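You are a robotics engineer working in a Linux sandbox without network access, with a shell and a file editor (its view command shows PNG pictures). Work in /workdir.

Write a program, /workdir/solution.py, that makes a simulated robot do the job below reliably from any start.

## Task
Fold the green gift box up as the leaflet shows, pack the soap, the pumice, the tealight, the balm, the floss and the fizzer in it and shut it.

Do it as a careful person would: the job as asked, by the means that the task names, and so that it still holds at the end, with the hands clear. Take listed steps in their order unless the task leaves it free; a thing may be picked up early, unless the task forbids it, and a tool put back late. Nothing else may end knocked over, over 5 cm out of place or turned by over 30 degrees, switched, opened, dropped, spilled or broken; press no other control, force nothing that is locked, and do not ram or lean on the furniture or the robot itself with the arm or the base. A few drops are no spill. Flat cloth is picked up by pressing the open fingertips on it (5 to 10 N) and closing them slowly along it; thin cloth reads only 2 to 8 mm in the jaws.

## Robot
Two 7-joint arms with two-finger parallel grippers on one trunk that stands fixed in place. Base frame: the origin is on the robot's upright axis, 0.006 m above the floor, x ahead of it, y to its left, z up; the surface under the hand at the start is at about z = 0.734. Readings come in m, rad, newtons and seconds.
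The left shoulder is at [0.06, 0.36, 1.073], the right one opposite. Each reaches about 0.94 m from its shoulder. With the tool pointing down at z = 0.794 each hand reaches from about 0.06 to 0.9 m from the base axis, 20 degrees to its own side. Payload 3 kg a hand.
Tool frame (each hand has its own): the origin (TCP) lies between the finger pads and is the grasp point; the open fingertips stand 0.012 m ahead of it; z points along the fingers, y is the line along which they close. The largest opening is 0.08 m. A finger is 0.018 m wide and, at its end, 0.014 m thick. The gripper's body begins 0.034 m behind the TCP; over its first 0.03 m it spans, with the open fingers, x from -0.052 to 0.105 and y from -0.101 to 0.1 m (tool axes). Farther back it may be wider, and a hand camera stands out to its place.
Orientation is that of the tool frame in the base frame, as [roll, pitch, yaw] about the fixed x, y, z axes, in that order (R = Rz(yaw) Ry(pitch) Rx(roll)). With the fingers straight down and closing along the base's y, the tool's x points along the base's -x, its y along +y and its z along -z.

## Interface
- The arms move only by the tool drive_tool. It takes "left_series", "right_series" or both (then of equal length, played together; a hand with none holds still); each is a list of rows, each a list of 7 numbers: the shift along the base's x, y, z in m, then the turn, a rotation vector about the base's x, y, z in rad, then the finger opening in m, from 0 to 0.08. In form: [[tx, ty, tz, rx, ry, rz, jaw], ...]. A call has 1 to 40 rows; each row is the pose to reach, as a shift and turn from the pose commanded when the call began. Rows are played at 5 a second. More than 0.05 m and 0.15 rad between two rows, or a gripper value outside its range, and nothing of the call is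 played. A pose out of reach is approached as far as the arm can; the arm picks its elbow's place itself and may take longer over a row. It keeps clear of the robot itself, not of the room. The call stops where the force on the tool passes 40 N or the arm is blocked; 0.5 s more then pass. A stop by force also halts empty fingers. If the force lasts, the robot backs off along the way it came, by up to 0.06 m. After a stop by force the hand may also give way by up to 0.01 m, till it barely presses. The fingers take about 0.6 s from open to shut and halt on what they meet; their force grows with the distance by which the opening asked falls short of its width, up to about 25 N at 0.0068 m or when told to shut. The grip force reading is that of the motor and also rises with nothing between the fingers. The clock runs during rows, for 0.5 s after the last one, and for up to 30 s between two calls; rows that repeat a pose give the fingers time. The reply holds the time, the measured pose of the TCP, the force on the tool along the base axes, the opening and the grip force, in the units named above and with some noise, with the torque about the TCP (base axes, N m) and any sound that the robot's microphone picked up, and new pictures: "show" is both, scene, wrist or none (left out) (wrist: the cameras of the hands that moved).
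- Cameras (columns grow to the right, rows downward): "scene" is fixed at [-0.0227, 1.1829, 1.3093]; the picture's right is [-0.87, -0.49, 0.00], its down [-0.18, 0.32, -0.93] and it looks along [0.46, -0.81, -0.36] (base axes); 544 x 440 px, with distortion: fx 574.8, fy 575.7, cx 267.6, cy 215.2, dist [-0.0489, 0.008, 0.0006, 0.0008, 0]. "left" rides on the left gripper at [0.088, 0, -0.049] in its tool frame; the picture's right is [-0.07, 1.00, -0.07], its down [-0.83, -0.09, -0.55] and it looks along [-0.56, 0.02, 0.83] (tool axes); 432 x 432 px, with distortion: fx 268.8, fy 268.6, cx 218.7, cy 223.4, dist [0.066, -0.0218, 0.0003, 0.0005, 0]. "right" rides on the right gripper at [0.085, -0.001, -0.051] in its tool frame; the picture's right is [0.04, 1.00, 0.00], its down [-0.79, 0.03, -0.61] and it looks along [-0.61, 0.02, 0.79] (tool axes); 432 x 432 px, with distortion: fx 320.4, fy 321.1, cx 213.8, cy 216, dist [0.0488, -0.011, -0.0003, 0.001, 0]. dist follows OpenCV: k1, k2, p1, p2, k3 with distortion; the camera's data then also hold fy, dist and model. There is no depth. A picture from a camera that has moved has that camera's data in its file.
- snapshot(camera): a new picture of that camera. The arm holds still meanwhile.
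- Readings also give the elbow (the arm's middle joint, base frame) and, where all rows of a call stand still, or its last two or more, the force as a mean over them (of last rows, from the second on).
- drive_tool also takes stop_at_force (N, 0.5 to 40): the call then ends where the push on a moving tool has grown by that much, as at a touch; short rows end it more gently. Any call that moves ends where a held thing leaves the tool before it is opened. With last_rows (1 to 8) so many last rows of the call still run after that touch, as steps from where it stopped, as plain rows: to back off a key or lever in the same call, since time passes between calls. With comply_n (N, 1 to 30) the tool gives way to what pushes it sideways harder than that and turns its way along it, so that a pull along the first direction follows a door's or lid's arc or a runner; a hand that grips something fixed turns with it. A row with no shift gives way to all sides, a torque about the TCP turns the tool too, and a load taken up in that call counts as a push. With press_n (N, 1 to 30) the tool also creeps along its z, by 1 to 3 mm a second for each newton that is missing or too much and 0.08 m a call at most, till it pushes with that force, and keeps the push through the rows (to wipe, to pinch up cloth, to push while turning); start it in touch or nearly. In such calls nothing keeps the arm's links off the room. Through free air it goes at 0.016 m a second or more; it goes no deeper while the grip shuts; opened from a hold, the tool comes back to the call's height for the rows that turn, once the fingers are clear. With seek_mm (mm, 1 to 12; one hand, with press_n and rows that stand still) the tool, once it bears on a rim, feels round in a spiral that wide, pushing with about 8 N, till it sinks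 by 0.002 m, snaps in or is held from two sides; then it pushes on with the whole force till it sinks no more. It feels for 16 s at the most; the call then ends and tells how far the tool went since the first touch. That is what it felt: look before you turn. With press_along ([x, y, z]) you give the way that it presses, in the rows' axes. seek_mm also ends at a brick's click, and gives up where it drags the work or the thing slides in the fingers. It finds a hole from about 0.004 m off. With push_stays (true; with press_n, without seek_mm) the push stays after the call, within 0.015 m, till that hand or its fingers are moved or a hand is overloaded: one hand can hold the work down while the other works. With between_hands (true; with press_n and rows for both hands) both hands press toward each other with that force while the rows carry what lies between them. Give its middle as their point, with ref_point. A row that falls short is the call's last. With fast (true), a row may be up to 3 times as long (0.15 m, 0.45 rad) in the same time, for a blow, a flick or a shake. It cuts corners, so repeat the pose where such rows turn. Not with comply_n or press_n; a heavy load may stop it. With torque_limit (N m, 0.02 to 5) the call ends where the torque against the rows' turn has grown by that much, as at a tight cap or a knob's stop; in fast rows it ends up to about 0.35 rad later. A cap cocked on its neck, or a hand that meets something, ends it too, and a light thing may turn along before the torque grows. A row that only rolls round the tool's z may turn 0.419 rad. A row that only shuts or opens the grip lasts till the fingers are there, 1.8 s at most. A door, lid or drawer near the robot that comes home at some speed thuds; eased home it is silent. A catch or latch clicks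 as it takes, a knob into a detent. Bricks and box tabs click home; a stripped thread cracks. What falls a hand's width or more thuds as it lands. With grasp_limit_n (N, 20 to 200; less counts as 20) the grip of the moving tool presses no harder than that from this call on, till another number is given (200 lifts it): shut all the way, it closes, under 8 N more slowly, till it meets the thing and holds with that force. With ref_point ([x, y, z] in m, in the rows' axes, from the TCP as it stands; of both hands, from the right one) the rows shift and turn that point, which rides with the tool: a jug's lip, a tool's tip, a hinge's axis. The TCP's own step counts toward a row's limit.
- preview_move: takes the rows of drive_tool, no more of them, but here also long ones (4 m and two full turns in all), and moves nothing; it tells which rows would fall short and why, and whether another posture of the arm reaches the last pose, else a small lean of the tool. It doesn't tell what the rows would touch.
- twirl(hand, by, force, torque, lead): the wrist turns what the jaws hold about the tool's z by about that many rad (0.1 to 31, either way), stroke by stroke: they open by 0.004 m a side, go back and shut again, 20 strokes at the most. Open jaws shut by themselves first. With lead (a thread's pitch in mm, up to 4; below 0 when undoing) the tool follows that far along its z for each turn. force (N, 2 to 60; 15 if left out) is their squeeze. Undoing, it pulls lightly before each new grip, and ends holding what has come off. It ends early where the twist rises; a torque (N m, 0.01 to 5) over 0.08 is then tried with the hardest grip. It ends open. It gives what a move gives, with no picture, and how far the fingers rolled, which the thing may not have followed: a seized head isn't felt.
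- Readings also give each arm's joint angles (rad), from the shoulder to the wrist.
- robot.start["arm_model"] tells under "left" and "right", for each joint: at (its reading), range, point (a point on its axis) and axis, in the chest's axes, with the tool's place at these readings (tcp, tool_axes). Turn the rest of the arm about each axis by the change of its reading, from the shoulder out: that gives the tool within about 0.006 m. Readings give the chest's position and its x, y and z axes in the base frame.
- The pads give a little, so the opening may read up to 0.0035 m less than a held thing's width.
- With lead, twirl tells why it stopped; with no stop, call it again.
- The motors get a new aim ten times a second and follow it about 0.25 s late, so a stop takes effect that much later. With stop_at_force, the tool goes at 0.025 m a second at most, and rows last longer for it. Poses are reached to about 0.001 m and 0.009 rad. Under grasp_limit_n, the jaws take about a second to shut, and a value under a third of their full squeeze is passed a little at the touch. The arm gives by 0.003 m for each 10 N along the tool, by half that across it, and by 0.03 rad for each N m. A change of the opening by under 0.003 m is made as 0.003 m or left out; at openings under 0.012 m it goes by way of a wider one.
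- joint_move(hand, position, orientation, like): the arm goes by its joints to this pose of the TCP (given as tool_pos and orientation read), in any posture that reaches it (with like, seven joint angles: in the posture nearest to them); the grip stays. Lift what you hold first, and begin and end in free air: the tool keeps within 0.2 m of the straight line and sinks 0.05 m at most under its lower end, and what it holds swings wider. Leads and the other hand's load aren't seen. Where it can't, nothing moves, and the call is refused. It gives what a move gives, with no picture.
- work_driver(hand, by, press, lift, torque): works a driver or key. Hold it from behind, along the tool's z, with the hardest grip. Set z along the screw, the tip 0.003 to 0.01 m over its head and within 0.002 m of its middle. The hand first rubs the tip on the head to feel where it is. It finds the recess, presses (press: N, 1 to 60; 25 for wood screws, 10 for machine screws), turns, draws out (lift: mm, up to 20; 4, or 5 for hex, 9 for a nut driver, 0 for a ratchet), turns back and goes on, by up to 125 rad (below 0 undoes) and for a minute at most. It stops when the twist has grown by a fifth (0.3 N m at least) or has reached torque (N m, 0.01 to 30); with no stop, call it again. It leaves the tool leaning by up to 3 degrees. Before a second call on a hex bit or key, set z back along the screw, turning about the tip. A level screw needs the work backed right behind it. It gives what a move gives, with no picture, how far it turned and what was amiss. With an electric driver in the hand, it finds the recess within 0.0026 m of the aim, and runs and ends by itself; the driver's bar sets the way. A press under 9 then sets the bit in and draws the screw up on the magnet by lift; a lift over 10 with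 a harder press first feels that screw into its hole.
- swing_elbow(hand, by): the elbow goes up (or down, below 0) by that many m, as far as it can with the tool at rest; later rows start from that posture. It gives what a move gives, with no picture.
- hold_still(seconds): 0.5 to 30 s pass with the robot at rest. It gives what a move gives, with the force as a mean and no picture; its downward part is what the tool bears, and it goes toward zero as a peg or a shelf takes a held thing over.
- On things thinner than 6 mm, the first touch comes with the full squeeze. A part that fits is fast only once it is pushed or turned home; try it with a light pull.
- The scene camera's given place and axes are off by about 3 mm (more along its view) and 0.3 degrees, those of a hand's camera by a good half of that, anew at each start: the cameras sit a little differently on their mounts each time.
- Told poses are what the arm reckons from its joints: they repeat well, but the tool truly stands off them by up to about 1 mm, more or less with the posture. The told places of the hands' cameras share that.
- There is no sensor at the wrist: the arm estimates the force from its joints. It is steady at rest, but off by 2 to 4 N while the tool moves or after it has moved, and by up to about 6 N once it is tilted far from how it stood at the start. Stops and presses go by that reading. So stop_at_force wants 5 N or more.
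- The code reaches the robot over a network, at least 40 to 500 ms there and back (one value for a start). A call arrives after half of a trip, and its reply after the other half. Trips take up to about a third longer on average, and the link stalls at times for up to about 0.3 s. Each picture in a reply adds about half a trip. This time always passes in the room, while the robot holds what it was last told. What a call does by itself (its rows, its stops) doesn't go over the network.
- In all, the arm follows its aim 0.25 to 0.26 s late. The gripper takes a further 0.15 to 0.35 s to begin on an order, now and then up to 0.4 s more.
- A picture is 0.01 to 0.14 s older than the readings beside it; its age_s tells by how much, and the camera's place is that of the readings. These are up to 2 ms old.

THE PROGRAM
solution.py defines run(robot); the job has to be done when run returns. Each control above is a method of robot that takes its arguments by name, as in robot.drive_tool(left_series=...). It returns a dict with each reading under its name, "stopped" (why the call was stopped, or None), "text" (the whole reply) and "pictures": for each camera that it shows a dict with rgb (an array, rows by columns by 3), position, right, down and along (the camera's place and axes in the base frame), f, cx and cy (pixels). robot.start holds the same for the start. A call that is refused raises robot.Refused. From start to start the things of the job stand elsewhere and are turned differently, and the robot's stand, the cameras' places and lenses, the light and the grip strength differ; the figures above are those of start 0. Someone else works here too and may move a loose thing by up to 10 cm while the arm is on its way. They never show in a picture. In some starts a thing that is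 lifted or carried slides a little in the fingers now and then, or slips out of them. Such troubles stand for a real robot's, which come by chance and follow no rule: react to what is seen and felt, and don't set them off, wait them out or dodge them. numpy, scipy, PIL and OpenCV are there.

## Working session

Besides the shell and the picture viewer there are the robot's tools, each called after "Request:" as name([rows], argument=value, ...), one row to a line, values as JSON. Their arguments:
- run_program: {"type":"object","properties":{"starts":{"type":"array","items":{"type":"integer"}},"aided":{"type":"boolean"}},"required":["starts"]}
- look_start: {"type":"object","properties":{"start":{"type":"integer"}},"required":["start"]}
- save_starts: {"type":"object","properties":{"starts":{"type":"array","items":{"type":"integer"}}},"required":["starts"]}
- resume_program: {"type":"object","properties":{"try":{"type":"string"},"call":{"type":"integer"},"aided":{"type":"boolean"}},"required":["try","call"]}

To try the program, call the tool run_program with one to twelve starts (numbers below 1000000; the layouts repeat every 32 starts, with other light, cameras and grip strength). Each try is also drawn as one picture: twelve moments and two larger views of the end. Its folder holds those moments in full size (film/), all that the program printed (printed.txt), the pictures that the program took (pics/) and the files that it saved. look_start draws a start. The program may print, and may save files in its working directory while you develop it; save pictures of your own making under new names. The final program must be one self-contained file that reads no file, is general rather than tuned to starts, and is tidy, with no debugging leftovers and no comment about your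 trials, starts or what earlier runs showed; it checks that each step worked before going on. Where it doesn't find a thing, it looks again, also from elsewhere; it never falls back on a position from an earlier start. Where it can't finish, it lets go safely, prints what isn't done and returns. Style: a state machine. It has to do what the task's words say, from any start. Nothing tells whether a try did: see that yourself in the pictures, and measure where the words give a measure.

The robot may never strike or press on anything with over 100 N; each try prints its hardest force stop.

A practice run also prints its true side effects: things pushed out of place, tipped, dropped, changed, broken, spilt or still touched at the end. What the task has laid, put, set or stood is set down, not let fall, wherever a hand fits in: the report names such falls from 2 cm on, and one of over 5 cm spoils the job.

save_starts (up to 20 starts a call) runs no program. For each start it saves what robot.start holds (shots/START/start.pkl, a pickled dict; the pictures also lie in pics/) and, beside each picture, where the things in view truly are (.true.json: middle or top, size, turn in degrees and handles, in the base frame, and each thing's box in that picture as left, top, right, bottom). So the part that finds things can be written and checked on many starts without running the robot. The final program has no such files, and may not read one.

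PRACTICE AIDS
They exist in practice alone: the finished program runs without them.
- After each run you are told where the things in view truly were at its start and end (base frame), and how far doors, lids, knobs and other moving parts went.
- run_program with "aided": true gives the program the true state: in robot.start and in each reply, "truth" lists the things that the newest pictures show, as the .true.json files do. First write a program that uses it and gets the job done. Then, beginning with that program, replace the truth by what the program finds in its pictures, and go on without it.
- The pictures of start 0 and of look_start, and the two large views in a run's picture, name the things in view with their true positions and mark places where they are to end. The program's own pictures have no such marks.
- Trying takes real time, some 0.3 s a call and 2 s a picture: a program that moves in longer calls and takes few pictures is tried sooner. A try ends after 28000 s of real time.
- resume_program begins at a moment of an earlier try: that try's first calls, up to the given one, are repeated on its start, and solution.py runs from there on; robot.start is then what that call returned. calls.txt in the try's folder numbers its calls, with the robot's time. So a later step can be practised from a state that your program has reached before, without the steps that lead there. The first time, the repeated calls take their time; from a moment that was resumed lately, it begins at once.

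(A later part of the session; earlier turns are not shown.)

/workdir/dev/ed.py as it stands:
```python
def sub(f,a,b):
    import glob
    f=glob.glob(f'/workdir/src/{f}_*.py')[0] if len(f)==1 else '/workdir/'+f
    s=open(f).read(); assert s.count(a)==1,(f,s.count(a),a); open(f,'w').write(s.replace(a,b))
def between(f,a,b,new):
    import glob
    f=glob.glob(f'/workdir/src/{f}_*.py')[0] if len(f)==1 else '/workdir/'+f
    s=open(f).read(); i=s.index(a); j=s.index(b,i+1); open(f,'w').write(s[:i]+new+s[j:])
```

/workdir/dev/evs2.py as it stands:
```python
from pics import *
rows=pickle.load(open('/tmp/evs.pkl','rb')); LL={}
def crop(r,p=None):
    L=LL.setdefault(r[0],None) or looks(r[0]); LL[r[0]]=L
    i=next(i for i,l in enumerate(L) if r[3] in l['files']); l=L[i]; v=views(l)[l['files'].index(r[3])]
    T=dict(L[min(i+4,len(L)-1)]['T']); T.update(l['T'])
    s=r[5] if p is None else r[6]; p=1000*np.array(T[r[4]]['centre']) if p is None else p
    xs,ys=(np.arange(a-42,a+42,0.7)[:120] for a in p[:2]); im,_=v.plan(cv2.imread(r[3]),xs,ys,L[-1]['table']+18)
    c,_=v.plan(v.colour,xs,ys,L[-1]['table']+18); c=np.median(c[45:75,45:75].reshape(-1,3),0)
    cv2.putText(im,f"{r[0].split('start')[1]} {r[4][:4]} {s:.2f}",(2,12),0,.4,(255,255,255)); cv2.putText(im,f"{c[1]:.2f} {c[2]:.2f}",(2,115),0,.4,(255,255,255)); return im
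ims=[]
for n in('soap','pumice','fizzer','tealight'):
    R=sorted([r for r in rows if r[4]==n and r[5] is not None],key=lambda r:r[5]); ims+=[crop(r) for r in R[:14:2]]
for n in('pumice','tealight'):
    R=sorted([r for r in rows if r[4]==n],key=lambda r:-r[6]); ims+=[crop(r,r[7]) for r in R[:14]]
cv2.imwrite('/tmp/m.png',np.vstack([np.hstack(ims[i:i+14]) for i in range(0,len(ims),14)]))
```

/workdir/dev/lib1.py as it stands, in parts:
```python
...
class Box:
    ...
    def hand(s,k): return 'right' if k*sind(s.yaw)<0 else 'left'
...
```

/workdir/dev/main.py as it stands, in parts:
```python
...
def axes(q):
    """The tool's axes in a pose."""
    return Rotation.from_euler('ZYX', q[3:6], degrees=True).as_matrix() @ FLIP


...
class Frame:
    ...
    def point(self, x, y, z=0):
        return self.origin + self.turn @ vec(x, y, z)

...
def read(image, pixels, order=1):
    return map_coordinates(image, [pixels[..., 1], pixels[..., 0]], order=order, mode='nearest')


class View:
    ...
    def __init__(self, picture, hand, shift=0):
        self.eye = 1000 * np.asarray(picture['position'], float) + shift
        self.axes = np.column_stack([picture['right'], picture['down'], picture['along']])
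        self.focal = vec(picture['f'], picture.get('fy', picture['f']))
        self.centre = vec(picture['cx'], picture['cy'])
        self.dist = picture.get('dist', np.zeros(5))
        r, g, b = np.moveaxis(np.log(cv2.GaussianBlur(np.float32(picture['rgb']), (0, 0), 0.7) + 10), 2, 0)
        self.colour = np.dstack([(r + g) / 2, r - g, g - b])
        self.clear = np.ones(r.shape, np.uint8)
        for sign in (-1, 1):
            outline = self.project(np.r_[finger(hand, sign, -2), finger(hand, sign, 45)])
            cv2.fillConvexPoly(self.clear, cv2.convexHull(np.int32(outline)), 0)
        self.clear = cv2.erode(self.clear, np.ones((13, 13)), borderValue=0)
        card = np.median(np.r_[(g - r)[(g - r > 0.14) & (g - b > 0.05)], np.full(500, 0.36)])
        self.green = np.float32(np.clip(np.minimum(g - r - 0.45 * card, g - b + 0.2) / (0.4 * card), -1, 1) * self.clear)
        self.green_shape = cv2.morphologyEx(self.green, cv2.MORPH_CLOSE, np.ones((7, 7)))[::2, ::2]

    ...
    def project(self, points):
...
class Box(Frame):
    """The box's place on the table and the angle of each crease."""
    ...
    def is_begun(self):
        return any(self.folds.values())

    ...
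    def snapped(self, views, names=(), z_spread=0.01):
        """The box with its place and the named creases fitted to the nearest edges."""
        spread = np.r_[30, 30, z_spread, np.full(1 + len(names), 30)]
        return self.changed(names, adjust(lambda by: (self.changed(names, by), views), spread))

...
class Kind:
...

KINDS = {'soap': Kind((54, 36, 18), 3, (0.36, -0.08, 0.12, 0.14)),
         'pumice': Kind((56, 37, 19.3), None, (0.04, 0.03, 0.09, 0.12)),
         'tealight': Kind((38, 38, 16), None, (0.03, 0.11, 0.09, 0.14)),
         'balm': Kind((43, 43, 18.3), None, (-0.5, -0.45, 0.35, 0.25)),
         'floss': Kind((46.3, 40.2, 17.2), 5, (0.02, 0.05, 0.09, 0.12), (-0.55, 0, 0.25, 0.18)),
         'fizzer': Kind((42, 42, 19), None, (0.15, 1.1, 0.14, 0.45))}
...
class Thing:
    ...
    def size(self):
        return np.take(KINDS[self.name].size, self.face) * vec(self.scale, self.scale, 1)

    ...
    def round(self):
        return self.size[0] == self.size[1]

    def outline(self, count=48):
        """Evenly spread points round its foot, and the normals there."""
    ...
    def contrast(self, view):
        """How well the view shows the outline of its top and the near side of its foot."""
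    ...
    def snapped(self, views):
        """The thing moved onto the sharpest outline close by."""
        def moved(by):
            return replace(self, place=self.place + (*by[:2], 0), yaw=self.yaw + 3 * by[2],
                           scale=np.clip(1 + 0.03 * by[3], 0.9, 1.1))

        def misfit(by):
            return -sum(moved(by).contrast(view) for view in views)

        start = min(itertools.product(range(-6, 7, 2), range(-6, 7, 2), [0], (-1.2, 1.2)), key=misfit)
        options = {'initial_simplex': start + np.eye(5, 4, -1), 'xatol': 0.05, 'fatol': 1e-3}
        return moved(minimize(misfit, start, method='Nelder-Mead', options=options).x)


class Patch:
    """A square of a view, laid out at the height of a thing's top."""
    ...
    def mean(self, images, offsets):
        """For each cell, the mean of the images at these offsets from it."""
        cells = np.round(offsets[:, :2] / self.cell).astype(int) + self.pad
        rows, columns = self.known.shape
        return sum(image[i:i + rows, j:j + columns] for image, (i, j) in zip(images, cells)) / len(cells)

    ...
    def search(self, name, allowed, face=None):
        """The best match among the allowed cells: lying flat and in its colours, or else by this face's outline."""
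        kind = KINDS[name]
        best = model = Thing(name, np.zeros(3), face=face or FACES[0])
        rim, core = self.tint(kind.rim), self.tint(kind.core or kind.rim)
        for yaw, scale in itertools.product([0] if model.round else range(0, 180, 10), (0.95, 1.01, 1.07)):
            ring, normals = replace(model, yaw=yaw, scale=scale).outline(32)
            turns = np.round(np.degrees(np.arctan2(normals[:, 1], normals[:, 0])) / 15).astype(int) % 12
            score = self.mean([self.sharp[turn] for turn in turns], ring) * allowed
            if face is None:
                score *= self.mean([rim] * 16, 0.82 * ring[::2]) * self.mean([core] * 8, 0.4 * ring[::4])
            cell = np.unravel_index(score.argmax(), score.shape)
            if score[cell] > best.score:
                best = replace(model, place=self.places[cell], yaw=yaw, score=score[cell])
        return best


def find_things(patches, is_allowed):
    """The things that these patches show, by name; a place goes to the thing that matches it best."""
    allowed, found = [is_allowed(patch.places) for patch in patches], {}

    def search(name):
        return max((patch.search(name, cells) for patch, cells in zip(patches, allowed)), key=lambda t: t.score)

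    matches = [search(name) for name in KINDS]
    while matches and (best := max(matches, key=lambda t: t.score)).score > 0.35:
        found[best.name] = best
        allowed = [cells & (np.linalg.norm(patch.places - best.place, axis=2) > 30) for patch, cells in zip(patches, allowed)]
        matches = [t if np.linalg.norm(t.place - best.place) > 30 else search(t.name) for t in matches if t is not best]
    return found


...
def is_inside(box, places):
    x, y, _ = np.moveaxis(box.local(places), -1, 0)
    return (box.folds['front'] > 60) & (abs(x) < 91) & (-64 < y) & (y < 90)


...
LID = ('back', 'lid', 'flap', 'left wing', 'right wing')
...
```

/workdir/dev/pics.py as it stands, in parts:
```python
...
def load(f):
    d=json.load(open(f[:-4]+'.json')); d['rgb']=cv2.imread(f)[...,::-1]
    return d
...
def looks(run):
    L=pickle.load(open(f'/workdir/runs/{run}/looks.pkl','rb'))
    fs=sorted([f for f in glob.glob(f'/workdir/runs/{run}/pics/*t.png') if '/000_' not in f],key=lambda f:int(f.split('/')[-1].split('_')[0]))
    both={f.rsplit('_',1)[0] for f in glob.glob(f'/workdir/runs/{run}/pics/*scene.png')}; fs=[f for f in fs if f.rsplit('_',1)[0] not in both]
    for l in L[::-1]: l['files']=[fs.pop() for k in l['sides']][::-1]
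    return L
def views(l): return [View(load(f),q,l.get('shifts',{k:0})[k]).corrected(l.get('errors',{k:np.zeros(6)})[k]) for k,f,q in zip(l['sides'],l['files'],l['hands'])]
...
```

View /tmp/m.png

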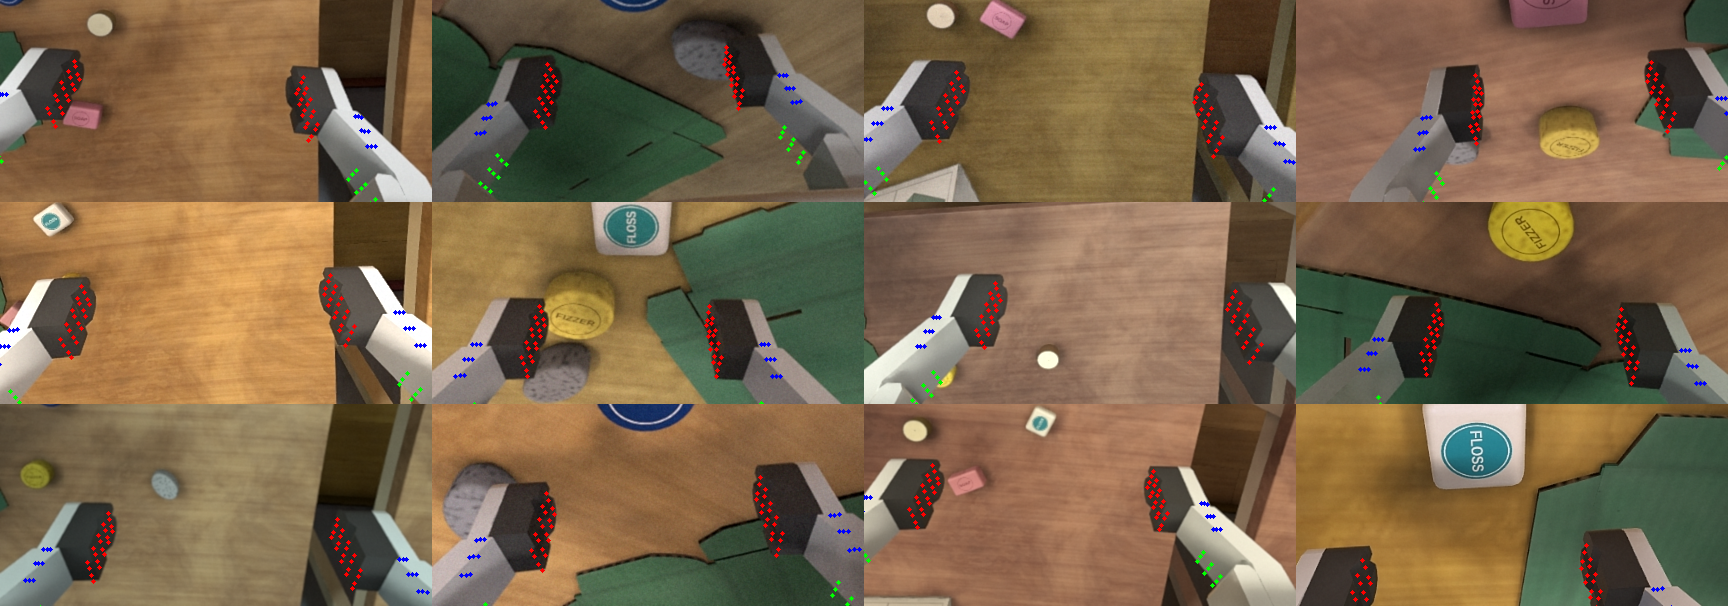

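```bash
cd /workdir/dev && python - <<'E'
from ed import *
sub('a',"""        self.colour = np.dstack([(r + g) / 2, r - g, g - b])
""","""        flanks = [(8, sign * (hand[6] / 2 + y), z) for sign in (-1, 1) for y in (10, 12) for z in (-10, -13, -16)]
        white = self.project(hand[:3] + flanks @ axes(hand).T)      # the fingers' pale flanks show the colour cast
        self.colour = np.dstack([image - np.median(read(image, white)) for image in ((r + g) / 2, r - g, g - b)])
""")
between('c',"KINDS = {","FACES =","""KINDS = {'soap': Kind((54, 36, 18), 3, (0.31, -0.09, 0.14, 0.14)),
         'pumice': Kind((56, 37, 19.3), None, (0, -0.02, 0.1, 0.11)),
         'tealight': Kind((38, 38, 16), None, (0.03, 0.09, 0.1, 0.13)),
         'balm': Kind((43, 43, 18.3), None, (-0.5, -0.47, 0.42, 0.28)),
         'floss': Kind((46.3, 40.2, 17.2), 5, (0, 0.02, 0.11, 0.14), (-0.58, -0.03, 0.3, 0.18)),
         'fizzer': Kind((42, 42, 19), None, (0.11, 0.92, 0.16, 0.42))}
""")
sub('c',"score = self.mean([self.sharp[turn] for turn in turns], ring) * allowed","score = self.mean([self.sharp[turn] for turn in turns], ring) ** 2 * allowed")
E
./mk; python evs.py 059; python evs2.py
```

```text
survey soap true [0.63 0.65 0.7  0.73] false [0.12 0.08 0.07 0.06] other [0.03 0.03 0.03]
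survey pumice true [0.72 0.74 0.82 0.87] false [0.34 0.32 0.31 0.3 ] other [0.36 0.36 0.33]
survey tealight true [0.86 0.88 0.93 0.96] false [0.29 0.28 0.28 0.26] other [0.57 0.49 0.48]
survey balm true [0.64 0.76 0.83 0.86] false [0.01 0.01 0.01 0.01] other [0.17 0.15 0.15]
survey floss true [0.47 0.61 0.74 0.8 ] false [0.1  0.1  0.09 0.09] other [0.14 0.14 0.13]
survey fizzer true [0.77 0.79 0.84 0.92] false [0.18 0.17 0.16 0.13] other [0.13 0.11 0.1 ]
look_down soap true [0.73 0.73 0.77 0.8 ] false [0.07 0.05 0.05 0.05] other [0.03 0.03 0.03]
look_down pumice true [0.85 0.9  0.92 0.94] false [0.25 0.22 0.22 0.21] other [0.47 0.39 0.37]
look_down tealight true [0.89 0.9  0.94 0.97] false [0.24 0.23 0.22 0.22] other [0.49 0.46 0.46]
look_down balm true [0.87 0.88 0.91 0.93] false [0.01 0.01 0.01 0.01] other [0.24 0.24 0.2 ]
look_down floss true [0.75 0.78 0.83 0.88] false [0.09 0.09 0.09 0.09] other [0.11 0.11 0.11]
look_down fizzer true [0.57 0.74 0.9  0.94] false [0.19 0.17 0.1  0.09] other [0.08 0.07 0.07]
take soap true [0.57 0.59 0.71 0.77] false [0.1  0.06 0.06 0.06] other [0.03 0.02 0.02]
take pumice true [0.75 0.78 0.83 0.89] false [0.21 0.18 0.17 0.09] other [0.4  0.33 0.31]
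take tealight true [0.8  0.88 0.94 0.97] false [0.18 0.15 0.15 0.14] other [0.43 0.42 0.42]
take balm true [0.83 0.83 0.9  0.92] false [0.01 0.01 0.01 0.01] other [0.17 0.16 0.14]
take floss true [0.56 0.64 0.68 0.77] false [0.08 0.07 0.07 0.03] other [0.11 0.11 0.11]
take fizzer true [0.76 0.76 0.84 0.88] false [0.2  0.13 0.12 0.08] other [0.09 0.08 0.08]
box soap true [0.63 0.67 0.88 0.92] false [0.08 0.08 0.07 0.07] other [0.09 0.09 0.09]
box pumice true [0.9  0.93 0.95 0.96] false [0.08 0.06 0.06 0.05] other [0.42 0.42 0.4 ]
box tealight true [0.96 0.97 0.99 0.99] false [0.11 0.07 0.07 0.07] other [0.63 0.63 0.62]
box balm true [0.76 0.78 0.88 0.9 ] false [0.05 0.04 0.04 0.03] other [0.2  0.18 0.18]
box floss true [0.77 0.79 0.82 0.86] false [0.08 0.08 0.08 0.08] other [0.18 0.17 0.17]
box fizzer true [0.86 0.88 0.91 0.96] false [0.02 0.02 0.02 0.02] other [0.1 0.1 0.1]
```

```bash
cd /workdir/dev && python - <<'E'
from ed import *
sub('c',".score > 0.35:",".score > 0.42:")
E
./mk; cat > evb.py <<'E'
from pics import *
import sys,os
from multiprocessing import Pool
runs=[r for r in sorted(os.listdir('../runs')) if r[:3]>='059' and os.path.exists(f'../runs/{r}/looks.pkl') and r[:3] not in('061','062')]
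def do(r):
    L=looks(r); out=[]
    ls=[l for i,l in enumerate(L) if l['by']=='see_box' and l['names']==LID and any(m['by']=='take' and m['box'].is_begun() for m in L[:i]) and l['box'].folds['lid']<60]
    for l in ls[-3:]:
        V=views(l); T=l['T']; b=Box((*1000*np.array(T['box']['centre'][:2]),l['table']),T['box']['yaw'],l['box'].folds)
        F=find_things([Patch(v,b.point(0,10,3),120) for v in V],lambda p:is_inside(b,p))
        for n,t0 in F.items():
            t=t0.snapped(V); c=1000*np.array(T[n]['centre']); ims=[]
            if n=='balm' and l is ls[-1]:
                for f,v in zip(l['files'],V):
                    p=v.project(c); M=np.array([[2.2,0,120-2.2*p[0]],[0,2.2,120-2.2*p[1]]]); im=cv2.warpAffine(cv2.imread(f),M,(240,240),flags=cv2.INTER_CUBIC)
                    for h,col in((t.size[2],(0,0,255)),(0,(0,255,255))):
                        for q in v.project(t.outline(32)[0]+(0,0,h)): cv2.circle(im,tuple(np.int32(M@np.r_[q,1])),1,col,-1)
                    ims.append(im)
            out.append((r,n,np.linalg.norm((t0.place-c)[:2]),np.linalg.norm((t.place-c)[:2]),t.size[1]-1000*T[n]['size'][1],ims))
    return out
if __name__=='__main__':
    R=sum(Pool(2).map(do,runs,1),[])
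    for n in KINDS:
        a=np.array([r[2:5] for r in R if r[1]==n]); print(n,len(a),'coarse',np.percentile(a[:,0],[50,90,100]),'snap',np.percentile(a[:,1],[50,90,100]),'w',np.percentile(a[:,2],[0,10,50,90,100]))
    ims=sum((r[5] for r in sorted(R,key=lambda r:-r[3])),[])[:12]
    cv2.imwrite('/tmp/m.png',np.vstack([np.hstack(ims[i:i+6]) for i in(0,6)]))
E
python evb.py
```

```text
soap 36 coarse [1.9 2.9 3.3] snap [0.8 1.4 2. ] w [-0.7 -0.5  0.3  1.1  1.2]
pumice 36 coarse [1.5 2.5 3.2] snap [0.6 1.5 2. ] w [-0.7 -0.6  0.1  0.9  1.1]
tealight 33 coarse [1.3 2.6 3. ] snap [0.9 1.3 1.8] w [0.8 2.2 2.8 3.4 4.2]
balm 33 coarse [1.4 3.4 5.2] snap [2.  3.8 5.5] w [-5.2 -4.1 -1.9  1.8  2.9]
floss 22 coarse [1.3 2.2 3.2] snap [1.  1.5 2. ] w [-2.5 -2.4 -1.4  0.2  0.3]
fizzer 11 coarse [1.1 2.6 2.7] snap [0.8 1.1 2.2] w [0.7 0.8 1.3 1.8 1.9]
```

View /tmp/m.png

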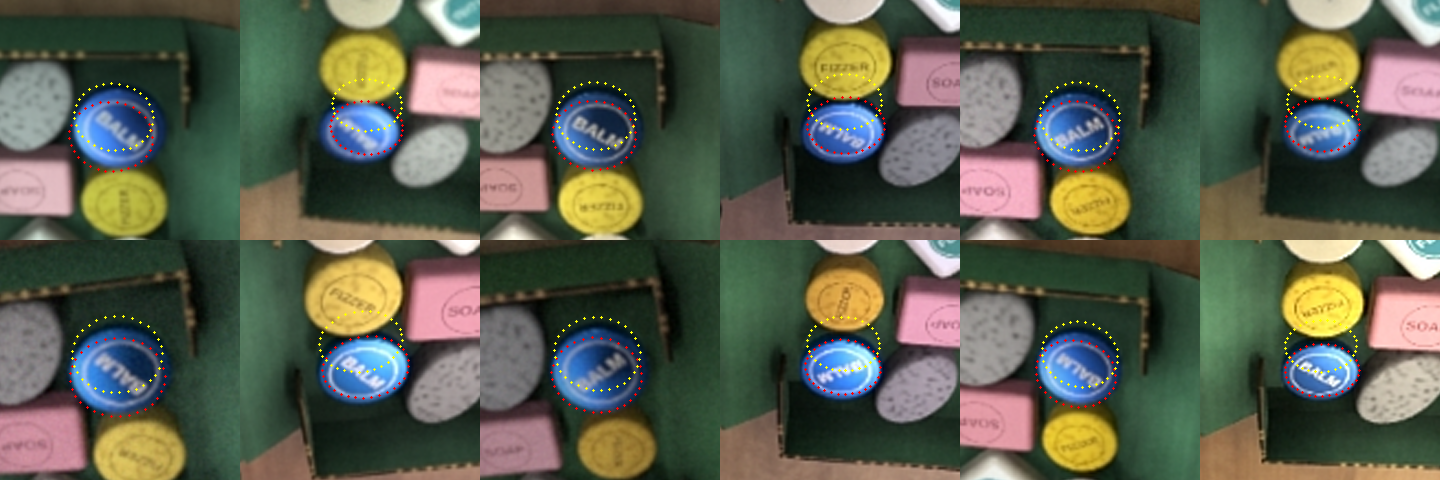

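```bash
cd /workdir/dev && cat > evb2.py <<'E'
from pics import *
import sys,os,main
from multiprocessing import Pool
runs=[r for r in sorted(os.listdir('../runs')) if r[:3]>='059' and os.path.exists(f'../runs/{r}/looks.pkl') and r[:3] not in('061','062')]
def snap(self,views,fixed):
    def moved(by): return replace(self, place=self.place + (*by[:2], 0), yaw=self.yaw + 3 * by[2], scale=fixed or np.clip(1 + 0.03 * by[3], 0.9, 1.1))
    def misfit(by): return -sum(moved(by).contrast(view) for view in views)
    start = min(itertools.product(range(-6, 7, 2), range(-6, 7, 2), [0], (-1.2, 1.2)), key=misfit)
    return moved(minimize(misfit, start, method='Nelder-Mead', options={'initial_simplex': start + np.eye(5, 4, -1), 'xatol': 0.05, 'fatol': 1e-3}).x)
VAR=[(w,fx) for w in((1,2.5,1.5),(0.3,1,2.5),(0.1,.5,2)) for fx in(0,1)]
def do(r):
    L=looks(r); out=[]
    ls=[l for i,l in enumerate(L) if l['by']=='see_box' and l['names']==LID and any(m['by']=='take' and m['box'].is_begun() for m in L[:i]) and l['box'].folds['lid']<60]
    for l in ls[-3:]:
        V=views(l); T=l['T']; b=Box((*1000*np.array(T['box']['centre'][:2]),l['table']),T['box']['yaw'],l['box'].folds); main.WEIGHTS=(1,2.5,1.5)
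        F=find_things([Patch(v,b.point(0,10,3),120) for v in V],lambda p:is_inside(b,p))
        for n,t0 in F.items():
            c=1000*np.array(T[n]['centre']); e=[]
            for w,fx in VAR:
                main.WEIGHTS=w; t=snap(t0,V,fx and 1000*T[n]['size'][1]/KINDS[n].size[1]); e.append(np.linalg.norm((t.place-c)[:2]))
            out.append((n,e))
    return out
if __name__=='__main__':
    R=sum(Pool(2).map(do,runs,1),[])
    for n in KINDS: print(n,*np.percentile([e for m,e in R if m==n],[50,90,100],axis=0).T)
E
python evb2.py; for r in ../runs/06[03]*; do python - $r <<'E'
import sys,re,pickle
from main import *
r=sys.argv[1]; L=pickle.load(open(r+'/looks.pkl','rb')); D={int(l.split()[0]):l for l in open(r+'/detail.txt')}
o=[]
for l in L:
    if l['by']=='take' and l['n']+2 in D:
        w=re.findall(r' w([\d.-]+)',D[l['n']+2])[l['sides'][0]>0]; n=l['thing'].name; o.append(f"{n[:2]}{float(w)-1000*l['T'][n]['size'][1]:+.1f}")
print(*o)
E
done
```

```text
soap [0.8 1.4 2. ] [0.8 1.5 1.9] [0.9 1.7 2.4] [1.1 1.7 2.3] [1.1 1.7 2.3] [1.6 2.2 2.5]
pumice [0.6 1.5 2. ] [0.6 1.3 1.9] [0.7 2.3 3.3] [0.7 1.6 2.5] [0.8 2.4 3.2] [1.1 2.6 4.6]
tealight [0.9 1.3 1.8] [0.7 1.2 2.1] [0.8 1.1 5.3] [1.6 2.6 4. ] [0.7 1.2 5.3] [2.2 2.8 3.9]
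balm [2.  3.8 5.5] [1.2 3.4 5. ] [1.  5.2 5.6] [1.4 5.1 5.6] [1.  5.1 5.7] [2.2 4.8 5.7]
floss [1.  1.5 2. ] [1.1 2.1 2.3] [1.  1.5 2.2] [1.1 2.6 2.8] [1.  1.7 6.1] [1.  2.6 2.9]
fizzer [0.8 1.1 2.2] [1.  1.4 1.9] [1.  2.3 2.6] [2.4 3.9 4.6] [1.  3.5 4.6] [2.6 3.9 4.7]
ba-0.7 fl-0.7 so-0.6 so-0.6 pu-1.8 te-1.9 ba-1.0 fl-0.7 fi-1.4
ba-1.1 pu-2.2 fi-1.6 so-0.7 so-0.7 pu-2.2 te-1.7 ba-1.1 fl-0.6 fi-1.9
te-1.5 pu-1.5 fl-0.5 so+0.0 pu-1.5 te-1.5 ba-1.5 fl-0.5 fi-1.2
so-0.8 pu-2.0 fi-1.0 so-0.6 pu-2.0 te-1.7 ba-1.5 fl-0.8 fi-1.2
fl-1.0 fi-1.9 te-1.9 so-0.7
fl-0.8 fi-2.0 so+0.0 ba-0.8 te-1.9 so+0.0 pu-1.7 te-1.9 ba-1.1 fl-0.8 fi-2.0
so-0.3 fi-1.9 pu+18.4 so-0.3 pu-1.6 te-2.0 ba-0.8 ba-0.7 fl-0.2 fi-1.9
fi-1.8 ba-1.4 pu-1.2 so-0.8 pu-1.2
te-1.3 ba-1.3 fi-1.5 so-0.5 pu-2.2 te-1.1 ba-1.5 fl-0.3 fi-1.7
ba-1.3 fl-0.9 te-1.5 so-0.8 pu-2.0 te-1.5 ba-43.0 ba-1.3 fl-0.9 fi-1.6
te-1.2 fi-1.6 ba-0.9 so-0.9 pu-1.9 te-1.4 ba-0.9 fl-0.3 fi-1.6
fl-0.6 fi-1.2 ba-0.9 so-1.0 pu-1.3 te-1.3 ba-0.9 fl-0.6 fi-1.6
```

```bash
cd /workdir/dev && head -14 ../runs/063_start62/log.txt | cut -c1-260; grep -n " slide " ../runs/063_start62/detail.txt | head -14 | cut -d: -f2 | sed 's/ q\[[^]]*\]//g;s/  */ /g'; echo; grep -B1 -A1 -E "slide|stopp|force" ../runs/063_start47/log.txt | cut -c1-200 | head -30;  grep " slide " ../runs/063_start47/detail.txt | sed 's/ q\[[^]]*\]//g;s/  */ /g' | awk '{print}' | grep -E " (72[5-9]|73[0-9]) " | tail -32
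```

```text
> find_box 0 t0> feel_table 13 t11  table 743.7 [0.744, 0.747] 486.0 -83.6 ['1.00', '0.98', '0.97', '0.93', '0.84', '0.59']
> check_cameras 19 t28> check_hands 22 t31  box sup 0.94 err [ 0.3 -0.8] -0.4 at [-76. 190.] -90 
 [-1 err [-0.3 -0.3 -0.2]] [1 err [ 0.2 -0.  -0.1]]> raise_sides 31 t41  box sup 0.94 err [ 0.3 -0.8] -0.4 at [-76. 190.] -90 
  saw flos 0.92 e[-0.4  0.7] 0 w-1 
  set_down  F 2 2 
  saw fizz 0.98 e[-0.8 -0.3] w0 
  set_down  F 2 1 
  saw balm 0.92 e[-0.1  0. ] w-1 
  set_down  F 2 1 
> raise_sides 67 t111  box sup 0.95 err [ 0.2 -0.7] -0.4 at [-76. 190.] -90 
 [-1 err [-0.3 -0.3 -0.1]] [1 err [ 0.2 -0.  -0.5]]  slide  F 8 10 
> raise_sides 81 t141  box sup 0.85 err [-0.8 -0.2] -0.4 at [-50.  15.] -32 
 [-1 err [-0.3 -0.3 -0.2]] [1 err [ 0.2 -0.   3.6]]raise_sides: stopped in row 8 (right hand): the force on the tool passed its limit at 59 N (the readings are from after the stop); the commanded pose is now the measured one
  at 99  [0.496, 0.038, 0.745] -105.0 0
74 slide 729 |[ 0.4 0.5 -0.8] F[0 1 0] w0.0 |[-0.4 0.2 -0. ] F[-1 1 0] w0.0 
75 slide 730 |[-0.2 -0.1 0.2] F[1 2 0] w0.0 |[0.1 0.2 0.2] F[-1 1 0] w0.0 
76 slide 731 |[0.2 0.6 3.9] F[-1 2 8] w0.0 |[-0.8 1.1 4.4] F[-4 0 9] w0.0 
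77 slide 734 |[-0.4 -0.2 0.8] F[ 1 1 -1] w0.0 |[0.3 0.2 0.2] F[-1 1 0] w0.0 
78 slide 735 |[2. 1.6 1. ] F[7 2 0] w0.0 |[-2.6 1.3 -0.5] F[-6 0 1] w0.0 
79 slide 736 |[0.4 1. 1.6] F[2 1 6] w0.0 |[-0.4 -0. 0.3] F[-1 1 0] w0.0 
80 slide 737 |[-0.5 0.1 0.3] F[0 0 0] w0.0 |[-0.3 0.2 -0. ] F[-1 0 0] w0.0 
81 slide 738 |[-0. -0.1 0.3] F[ 1 2 -2] w0.0 |[-0.1 -0.2 0.1] F[0 0 0] w0.0 
91 slide 729 |[-0.2 -0.5 -0.2] F[ 1 0 -1] w0.0 |[-0.7 -0.3 -0.8] F[-1 1 0] w0.0 
92 slide 730 |[0.2 0.4 0. ] F[1 1 0] w0.0 |[ 0.3 -0.6 -0.1] F[0 0 0] w0.0 
93 slide 731 |[-0.1 0.6 4. ] F[-2 3 9] w0.0 |[ 0.4 -0.3 -0.1] F[-1 0 0] w0.0 
94 slide 734 |[-0.4 0.4 -0.2] F[ 1 1 -1] w0.0 |[ 0.3 -0.4 -0.4] F[-1 0 0] w0.0 
95 slide 735 |[1.5 2.4 0.2] F[2 6 0] w0.0 |[-0.5 -2.2 -0.6] F[-4 -6 2] w0.0 
96 slide 736 |[0. 0. 0.] F[0 5 0] w0.0 |[0. 0. 0.] F[-5 -2 0] w4.8 

> raise_sides 71 t125  box sup 0.80 err [-0.   0.3] 0.5 at [ 59. 136.] 16 
 [-1 err [ 0.1 -0.3 -0.3]] [1 err [ 0.1  0.3 -0.1]]  slide  F 8 10 
> raise_sides 85 t152  box sup 0.68 err [-0.7  0.3] 0.3 at [21. 25.] 0 
--
> raise_sides 97 t185  box sup 0.80 err [-0.6 -0.2] -0.3 at [21. 25.] 0 ls 93/92 lfe -38/-35 lbe -35/-35
raise_sides: stopped in row 6 (right hand): the force on the tool passed its limit at 40 N (the readings are from after the stop); the commanded pose is now the measured one
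  at 107 ls92 lbe-35 lfe-35 [0.376, -0.022, 0.735] -92.0 0
> raise_sides 111 t209  box sup 0.79 err [-0.6 -0.1] -0.3 at [21. 25.] 1 ls 93/92 lfe -38/-35 lbe -34/-35
 [-1 err [ 0.1 -0.3 -0. ]] [1 err [0.1 0.3 0.1]]  slide  F 9 13 
> raise_sides 126 t231  box sup 0.80 err [-0.   0.7] 0.3 at [-57.  24.] 0 ls 93/92 lfe -36/-35 lbe -33/-35
--
> turn_ears 140 t266  box sup 0.89 err [0.1 0.6] -0.1 at [-58.  24.] -0 ls 93/92 lfe -36/-35 lbe -34/-35 rs 93/93 rfe -39/-37 rbe -37/-37
 [-1 err [ 0.1 -0.3 -0.2]] [1 err [ 0.1  0.3 -0.1]]  slide  F 14 14 
> turn_ears 152 t287  box sup 0.88 err [0.1 0.7] 0.3 at [-56.  88.] 0 ls 94/93 lfe -36 lbe -32/-32 rs 93/93 rfe -38/-37 rbe -34/-34
 [-1 err [ 0.1 -0.3 -0.1]] [1 err [0.1 0.3 0.1]]  slide  F 10 12 
> turn_ears 164 t306  box sup 0.81 err [0.3 0.2] -0.3 at [-56.  94.] 0 ls 93/92 lfe -35 lbe -31/-32 rs 93/93 rfe -38/-37 rbe -34/-34
 [-1 err [ 0.1 -0.3 -0.2]] [1 err [ 0.1  0.3 -0.1]]  slide  F 10 11 
> turn_ears 176 t325  box sup 0.86 err [0.4 1.1] -0.4 at [-56.  96.] 0 ls 94/92 lfe -35 lbe -31/-32 rs 93/93 rfe -38/-37 rbe -34/-34
 [-1 err [ 0.1 -0.3 -0.1]] [1 err [ 0.1  0.3 -0. ]]  slide  F 12 15 
> turn_ears 188 t344  box sup 0.81 err [0.5 0.4] 0.2 at [-56.  96.] 0 ls 94/92 lfe -35/-35 lbe -31/-32 rs 93/93 rfe -38/-37 rbe -34/-34
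 [-1 err [ 0.1 -0.3 -0. ]] [1 err [0.1 0.3 0.2]]  slide  F 9 14 
> turn_ears 201 t364  box sup 0.80 err [-0.4  0.8] -0.6 at [-56. 104.] 0 ls 94/92 lfe -35/-35 lbe -31/-32 rs 93/93 rfe -39/-37 rbe -34/-34
--
> turn_ears 214 t400  box sup 0.82 err [0.3 1.3] -0.5 at [-56. 105.] 0 ls 94/92 lfe -36/-35 lbe -31/-32 rs 83/84 rfe 91/89 rbe 88/86
 [-1 err [ 0.1 -0.3 -0.1]] [1 err [ 0.1  0.3 -0. ]]  slide  F 10 12 
> turn_ears 226 t422  box sup 0.81 err [0.4 0.9] 0.4 at [ 20. 107.] 0 ls 94/92 lfe -37/-35 lbe -31/-32 rs 91/91 rfe 91/89 rbe 89/86
--
> turn_ears 239 t458  box sup 0.86 err [-0.1  0.6] 0.4 at [ 20. 108.] 0 ls 84/83 lfe 95/92 lbe 88/87 rs 93/92 rfe 91/89 rbe 80/79
 [-1 err [ 0.1 -0.3 -0.2]] [1 err [ 0.1  0.3 -0. ]]  slide  F 11 12 
> fold_front 251 t478  box sup 0.88 err [0.1 0.2] 0.4 at [ 20. 107.] 0 ls 92/91 rs 93/92
181 slide 729 |[ 0. 0.7 -0.2] F[ 1 0 -3] w0.0 |[-0.1 0.2 -0.3] F[-2 3 -1] w0.0 
182 slide 730 |[ 0.2 0.7 -0.6] F[ 1 -2 -1] w0.0 |[ 0.4 -0.2 -0.6] F[0 2 2] w0.0 
183 slide 731 |[0.1 0.6 3.9] F[ 0 2 12] w0.0 |[ 0.4 -0.4 3.9] F[ 0 0 14] w0.0 
184 slide 734 |[ 0.1 0.7 -0.7] F[1 0 0] w0.0 |[ 0.4 -0.4 -0.5] F[-1 2 1] w0.0 
185 slide 735 |[0.8 1.8 0. ] F[1 5 0] w0.0 |[ 0.5 -1.1 -0.6] F[ 0 -4 0] w0.0 
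186 slide 736 |[0.7 1.8 0.1] F[ 1 5 -2] w0.0 |[ 0.8 -1.1 0.1] F[-2 -2 1] w0.0 
187 slide 737 |[ 0.4 0.5 -0.1] F[ 0 -1 0] w0.0 |[ 0.1 -0. -0.1] F[-1 5 2] w0.0 
188 slide 738 |[ 0. 0.7 -0.2] F[ 1 1 -2] w0.0 |[ 0.2 -0. 0.1] F[-1 2 0] w0.0 
194 slide 729 |[0. 0.1 0.3] F[ 1 2 -1] w0.0 |[ 0.1 -0.6 -0.1] F[0 4 1] w0.0 
195 slide 730 |[0.4 0.1 0.1] F[ 0 1 -1] w0.0 |[ 0.3 -0.2 0.1] F[0 2 2] w0.0 
196 slide 731 |[-0.1 -0. 3.9] F[-2 2 9] w0.0 |[ 0.3 -0.8 3.8] F[-2 -1 13] w0.0 
197 slide 734 |[-0.2 -0. -0.1] F[ 0 0 -3] w0.0 |[ 0.2 -0.3 -0.4] F[0 2 0] w0.0 
198 slide 735 |[-0.1 1.7 0. ] F[ 0 4 -2] w0.0 |[ 0.3 -1.1 -0.5] F[-1 -3 1] w0.0 
199 slide 736 |[1.1 1.7 0. ] F[-1 4 -1] w0.0 |[ 0.2 -1. -0.7] F[-3 1 0] w0.0 
200 slide 737 |[-0.4 1.4 0. ] F[ 0 0 -1] w0.0 |[ 1. -0.2 -0.1] F[0 3 1] w0.0 
201 slide 738 |[-0.2 0.8 0.1] F[ 2 1 -3] w0.0 |[ 0.6 -0.7 -0.2] F[0 5 0] w0.0 
219 slide 729 |[-0.4 0.4 0.1] F[ 0 2 -4] w0.0 |[ 0.1 -0.1 -0.3] F[0 0 0] w0.0 
220 slide 730 |[ 0.1 0.4 -0.1] F[ 0 0 -1] w0.0 |[-0.2 0.2 -0.5] F[-1 2 2] w0.0 
221 slide 731 |[0.4 0.7 4.1] F[-1 2 10] w0.0 |[0.3 0.3 4.2] F[-3 1 11] w0.0 
222 slide 734 |[ 0.3 0.9 -0.2] F[ 1 0 -1] w0.0 |[ 0.3 -0.3 -0.4] F[-1 1 0] w0.0 
223 slide 735 |[ 0.1 1.6 -0.3] F[0 5 0] w0.0 |[ 1.3 -1.1 -0.4] F[-2 -2 1] w0.0 
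224 slide 736 |[0.4 1.1 0. ] F[0 4 2] w0.0 |[ 0.3 -1.8 -0.7] F[ 0 -2 1] w0.0 
225 slide 737 |[-0. 0.5 -0.1] F[0 0 0] w0.0 |[ 0.8 -0. 0. ] F[-3 2 1] w0.0 
226 slide 738 |[-0.1 0.6 0.2] F[-1 0 -2] w0.0 |[ 0.3 -0.1 0.1] F[-2 3 0] w0.0 
244 slide 729 |[-0.4 0. -0.4] F[ 0 1 -1] w0.0 |[ 0.7 -0.6 -0.2] F[-2 1 3] w0.0 
245 slide 730 |[-0.5 0. -0.9] F[2 0 0] w0.0 |[ 0.2 -0.2 0. ] F[-1 0 1] w0.0 
246 slide 731 |[ 0.3 -0.1 4.1] F[ 0 3 11] w0.0 |[ 0.7 -0.8 4. ] F[-1 1 12] w0.0 
247 slide 734 |[ 0.4 0. -0.9] F[2 0 0] w0.0 |[ 0.7 -0.8 -0.5] F[2 3 0] w0.0 
248 slide 735 |[ 0.3 1.1 -0.7] F[ 0 4 -2] w0.0 |[ 0.2 -1.8 -0.9] F[ 0 -2 0] w0.0 
249 slide 736 |[-0.1 1.4 -0.8] F[ 0 5 -2] w0.0 |[ 0.6 -1.4 -0.7] F[ 0 -3 0] w0.0 
250 slide 737 |[ 0.3 -0.5 -0.2] F[-1 0 -2] w0.0 |[ 0.3 -0.2 -0.5] F[-1 3 0] w0.0 
251 slide 738 |[ 0.5 -0.1 -0.2] F[-1 1 -1] w0.0 |[ 0.7 -0.1 -0.4] F[-1 3 0] w0.0 
```

```bash
cd /workdir/dev && python - <<'E'
import re,glob,pickle
from main import *
for r in sorted(glob.glob('../runs/059*')+glob.glob('../runs/06[03]*')):
    L=open(r+'/log.txt').read().split('\n'); at=lambda l:re.search(r'at \[\s*(\S+)\.\s+(\S+)\.\] (\S+)',l)
    st=pickle.load(open(r+'/states.pkl','rb')); e=pickle.loads(st[max(st)]['job'])['edge']
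    o=[]
    for i,l in enumerate(L):
        if '  slide ' in l and at(L[i-1]) and at(L[i+1]): o.append(L[i-1][2]+'(%s,%s,%s)'%at(L[i-1]).groups()+'>(%s,%s,%s)'%at(L[i+1]).groups())
    print(r[-7:],'goal',round(min(108,max(85,580-e.origin[0]))),*o)
E
./d 063_start47 100 104 q
```

```text
_start2 goal 108
start11 goal 108 r(11,197,-88)>(-0,26,-0) t(-1,27,-0)>(-1,107,-0) t(-0,108,-0)>(-1,108,-0)
start14 goal 85 r(-5,143,-117)>(1,141,-93) r(1,141,-93)>(2,22,-1) t(1,24,-1)>(0,84,0) t(1,87,-0)>(0,85,-0)
_start6 goal 108 r(21,159,120)>(-0,140,90) r(-0,140,90)>(-0,25,0) t(0,25,0)>(-1,107,-1) t(-1,107,-1)>(-1,108,-0)
_start9 goal 108 r(-108,145,-21)>(70,25,0) r(71,25,1)>(-56,25,-0) t(-56,25,-1)>(-55,108,-0) t(-55,108,-0)>(70,108,0) t(70,108,0)>(70,108,0) c(68,108,-0)>(-1,107,-0)
start33 goal 108 r(12,108,2)>(1,24,0) t(2,25,1)>(2,106,1) t(2,108,0)>(1,108,0)
start35 goal 108 r(269,159,37)>(-0,25,0) t(-1,26,-0)>(-1,104,-0) t(-1,105,-0)>(-1,105,-0)
start37 goal 85 r(75,118,9)>(0,24,0) t(1,26,0)>(0,79,0) t(1,80,0)>(0,83,0)
start40 goal 108 r(133,149,28)>(-1,25,-0) t(-1,26,-0)>(-1,89,-0) t(-1,89,-0)>(-1,107,0) t(-0,109,1)>(-1,108,0)
start47 goal 108 r(59,136,16)>(21,25,0) r(21,25,1)>(-57,24,0) t(-58,24,-0)>(-56,88,0) t(-56,88,0)>(-56,94,0) t(-56,94,0)>(-56,96,0) t(-56,96,0)>(-56,96,0) t(-56,96,0)>(-56,104,0) t(-56,105,0)>(20,107,0) t(20,108,0)>(20,107,0)
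start50 goal 108 r(-25,121,-28)>(-0,24,-0) t(-0,25,-0)>(-10,88,-0) t(-10,88,-0)>(-10,105,-0) t(-10,106,-1)>(-0,106,-0)
start61 goal 108 r(65,249,-150)>(-0,141,-84) r(-0,141,-84)>(-0,25,0) r(0,26,0)>(-46,24,0) t(-47,24,-0)>(-46,100,-1) t(-45,101,-1)>(-0,107,-0) t(-0,108,-0)>(-1,108,-0)
start62 goal 94 r(-76,190,-90)>(-50,15,-32) r(-38,6,-19)>(0,25,-0) t(1,27,-0)>(1,93,-0) t(0,96,-1)>(1,94,0)
101 travel 684 |[ 0.3 -0.1 -0. ] F[-1 0 -3] w79.6 q[-55, 56, 95, 138, -62, 68, -14] |[0.3 0.3 0.5] F[-1 1 0] w80.1 q[-67, 53, 99, 145, -60, 65, -13] 
102 slide 729 |[-0.7 -0. 0.1] F[ 2 1 -2] w0.0 q[-47, 58, 73, 143, -82, 53, -3] |[-0.1 0.1 0.1] F[1 3 1] w0.0 q[-60, 53, 75, 151, -82, 51, -5] 
103 slide 730 |[-0.1 -0.4 -0.7] F[ 0 -1 -2] w0.0 q[-41, 62, 64, 140, -89, 51, 0] |[0.1 0.5 0.1] F[-1 4 1] w0.0 q[-52, 57, 64, 147, -91, 48, -1] 
104 slide 731 |[0. 0. 0.] F[ 0 -1 -3] w0.0 q[-40, 63, 63, 139, -90, 50, 0] |[0. 0. 0.] F[-1 3 2] w0.0 q[-52, 58, 63, 146, -92, 49, 0] 
```

```bash
cd /workdir/dev && for r in ../runs/05[678]* ../runs/06[03]*; do echo -n "${r: -7} "; grep -o "\[-\?1 err \[[^]]*\]" $r/log.txt | sed 's/ err//;s/  */ /g' | tr '\n' ' ' | cut -c1-250; echo; done; grep -h -o "lock_front.*" ../runs/06[03]*/log.txt | tr '\n' ';'; grep " lock_front " ../runs/063_start35/detail.txt ../runs/063_start47/detail.txt -h | sed 's/ q\[[^]]*\]//g;s/  */ /g'; grep -h heard ../runs/063_start{35,47}/log.txt
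```

```text
_start2 [-1 [-3.6 -0.3 -3.6] [1 [ 0.1 0. -0.1] [-1 [-3.6 -0.3 -3.1] [1 [ 0.1 0. -0. ] [-1 [-3.6 -0.3 -3. ] [1 [ 0.1 0. -0.2] [-1 [-3.6 -0.3 -3.2] [1 [0.1 0. 0.1] [-1 [-3.6 -0.3 -2.9] [1 [ 0.1 0. -0. ] 

_start2 [-1 [-3.6 -0.3 -3.2] [1 [ 0.1 0. -0.1] [-1 [-3.6 -0.3 -3.6] [1 [0.1 0. 0. ] 

_start2 [-1 [-3.6 -0.3 -3.3] [1 [ 0.1 0. -0.1] 

start11 [-1 [-0.1 -0.5 0.7] [1 [0.3 0.5 0.2] [-1 [-0.1 -0.5 -0.2] [1 [ 0.3 0.5 -0.2] [-1 [-0.1 -0.5 0. ] [1 [ 0.3 0.5 -0.3] [-1 [-0.1 -0.5 -0.1] [1 [ 0.3 0.5 -0.4] 

start14 [-1 [-1.1 -0.3 -1.3] [1 [-0.3 0.3 0.1] [-1 [-1.1 -0.3 -0.7] [1 [-0.3 0.3 -0.5] [-1 [-1.1 -0.3 -0.6] [1 [-0.3 0.3 -0.4] [-1 [-1.1 -0.3 -0. ] [1 [-0.3 0.3 -0.3] [-1 [-1.1 -0.3 -0.5] [1 [-0.3 0.3 -0.3] [-1 [-1.1 -0.3 -0.5] [1 [-0.3 0.3 -0.5] 

_start6 [-1 [ 0. -0.3 -0.3] [1 [-0.5 0.8 -0.2] [-1 [ 0. -0.3 0. ] [1 [-0.5 0.8 -0.4] [-1 [ 0. -0.3 0.1] [1 [-0.5 0.8 -0.2] [-1 [ 0. -0.3 -0. ] [1 [-0.5 0.8 -0.1] [-1 [ 0. -0.3 0.2] [1 [-0.5 0.8 -0.1] [-1 [ 0. -0.3 0.2] [1 [-0.5 0.8 -0.1] 

_start9 [-1 [ 0. -0.5 -0.5] [1 [-0. 0. 0.3] [-1 [ 0. -0.5 -0.3] [1 [-0. 0. -0.3] [-1 [ 0. -0.5 0. ] [1 [-0. 0. -0.1] [-1 [ 0. -0.5 0. ] [1 [-0. 0. -0.1] [-1 [ 0. -0.5 -0.1] [1 [-0. 0. -0.3] [-1 [ 0. -0.5 -0.2] [1 [-0. 0. -0.1] [-1 [ 0. -0.5 -0.2] [1 [-0. 0. 

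start33 [-1 [-0. -0.1 -0.2] [1 [-1.2 0.6 0.2] [-1 [-0. -0.1 0.2] [1 [-1.2 0.6 -0.9] [-1 [-0. -0.1 0.4] [1 [-1.2 0.6 -0.8] [-1 [-0. -0.1 0.4] [1 [-1.2 0.6 -0.9] 

start35 [-1 [-0.4 -0.1 0.3] [1 [ 0.4 0.5 -0.2] [-1 [-0.4 -0.1 -0.3] [1 [ 0.4 0.5 -0.2] [-1 [-0.4 -0.1 -0.1] [1 [ 0.4 0.5 -0.2] [-1 [-0.4 -0.1 -0.4] [1 [ 0.4 0.5 -0.2] 

start37 [-1 [-0.4 -0.2 -0.2] [1 [ 0.1 0.1 -0.3] [-1 [-0.4 -0.2 -0.2] [1 [ 0.1 0.1 -0.2] [-1 [-0.4 -0.2 -0.2] [1 [ 0.1 0.1 -0.1] [-1 [-0.4 -0.2 -0.2] [1 [ 0.1 0.1 -0.2] 

start40 [-1 [ 0.4 0. -0.2] [1 [-0.1 0.2 -0.2] [-1 [ 0.4 0. -0. ] [1 [-0.1 0.2 0.1] [-1 [0.4 0. 0. ] [1 [-0.1 0.2 -0.1] [-1 [0.4 0. 0. ] [1 [-0.1 0.2 0. ] [-1 [ 0.4 0. -0. ] [1 [-0.1 0.2 0.1] 

start47 [-1 [ 0.1 -0.3 -0.2] [1 [ 0.1 0.3 -0.3] [-1 [ 0.1 -0.3 -0.3] [1 [ 0.1 0.3 -0.1] [-1 [ 0.1 -0.3 -0. ] [1 [0.1 0.3 0.1] [-1 [ 0.1 -0.3 -0.2] [1 [ 0.1 0.3 -0.1] [-1 [ 0.1 -0.3 -0.1] [1 [0.1 0.3 0.1] [-1 [ 0.1 -0.3 -0.2] [1 [ 0.1 0.3 -0.1] [-1 [ 0.1 -0.3

start50 [-1 [-0.1 -0.3 0.2] [1 [0. 0.3 0.3] [-1 [-0.1 -0.3 -0.1] [1 [ 0. 0.3 -0.2] [-1 [-0.1 -0.3 -0.1] [1 [ 0. 0.3 -0.1] [-1 [-0.1 -0.3 0.1] [1 [ 0. 0.3 -0.1] [-1 [-0.1 -0.3 -0.1] [1 [ 0. 0.3 -0.2] 

start61 [-1 [-0.2 -0. 0.2] [1 [-0.3 0. -0.1] [-1 [-0.2 -0. -0.3] [1 [-0.3 0. 0.1] [-1 [-0.2 -0. -0.5] [1 [-0.3 0. 0.1] [-1 [-0.2 -0. -0.2] [1 [-0.3 0. -0.1] [-1 [-0.2 -0. -0.2] [1 [-0.3 0. 0.1] [-1 [-0.2 -0. -0.1] [1 [-0.3 0. -0.1] [-1 [-0.2 -0. -0.2] [1 [-0

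start62 [-1 [-0.3 -0.3 -0.2] [1 [ 0.2 -0. -0.1] [-1 [-0.3 -0.3 -0.1] [1 [ 0.2 -0. -0.5] [-1 [-0.3 -0.3 -0.2] [1 [ 0.2 -0. 3.6] [-1 [-0.3 -0.3 -0.2] [1 [ 0.2 -0. 0.1] [-1 [-0.3 -0.3 -0.3] [1 [ 0.2 -0. -0.4] [-1 [-0.3 -0.3 -0.4] [1 [ 0.2 -0. -0.2] 

lock_front -1 F 3 26 41.1;lock_front -1 F 2 25 41.0;lock_front -1 F 6 31 42.4;lock_front -1 F 2 32 42.4;lock_front -1 F 4 29 ;lock_front -1 F 4 27 ;lock_front -1 F 3 31 ;lock_front -1 F 3 34 ;lock_front -1 F 5 27 ;lock_front -1 F 3 27 ;lock_front -1 F 4 30 ;229 lock_front 845 |[-0.4 -0.3 1.3] F[ 2 -1 3] w9.2 |[ 0.1 -0.1 0. ] F[0 0 4] w0.0 
230 lock_front 846 |[-0.4 -0.2 1.3] F[ 3 -1 3] w9.2 |[-0. -0.6 9.3] F[-3 -6 29] w0.0 
231 lock_front 847 |[0. 0. 0.] F[1 1 0] w13.2 |[0. 0. 0.] F[ 0 -2 10] w2.9 
270 lock_front 845 |[ 0.4 -0.1 0. ] F[ 0 -1 -1] w9.2 |[ 0.5 -0.1 -0.9] F[-1 2 2] w0.0 
271 lock_front 846 |[ 0.3 -0. -0.1] F[ 0 0 -2] w9.2 |[0.2 0.3 9.4] F[-2 -4 31] w0.0 
272 lock_front 847 |[-0. -0. 0.1] F[ 0 -1 -2] w13.3 |[0.2 0.4 9.1] F[-2 -4 31] w0.0 
273 lock_front 848 |[-0. -0. 0.1] F[ 0 -1 -2] w13.3 |[ 0.1 0.7 10. ] F[-3 -2 34] w0.0 
274 lock_front 849 |[ 0.2 -0.4 -0.3] F[-1 0 -3] w30.3 |[ 0.2 0.4 -1.2] F[-2 1 1] w0.0 
   heard 231 click, click
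   heard 272 click, click
```

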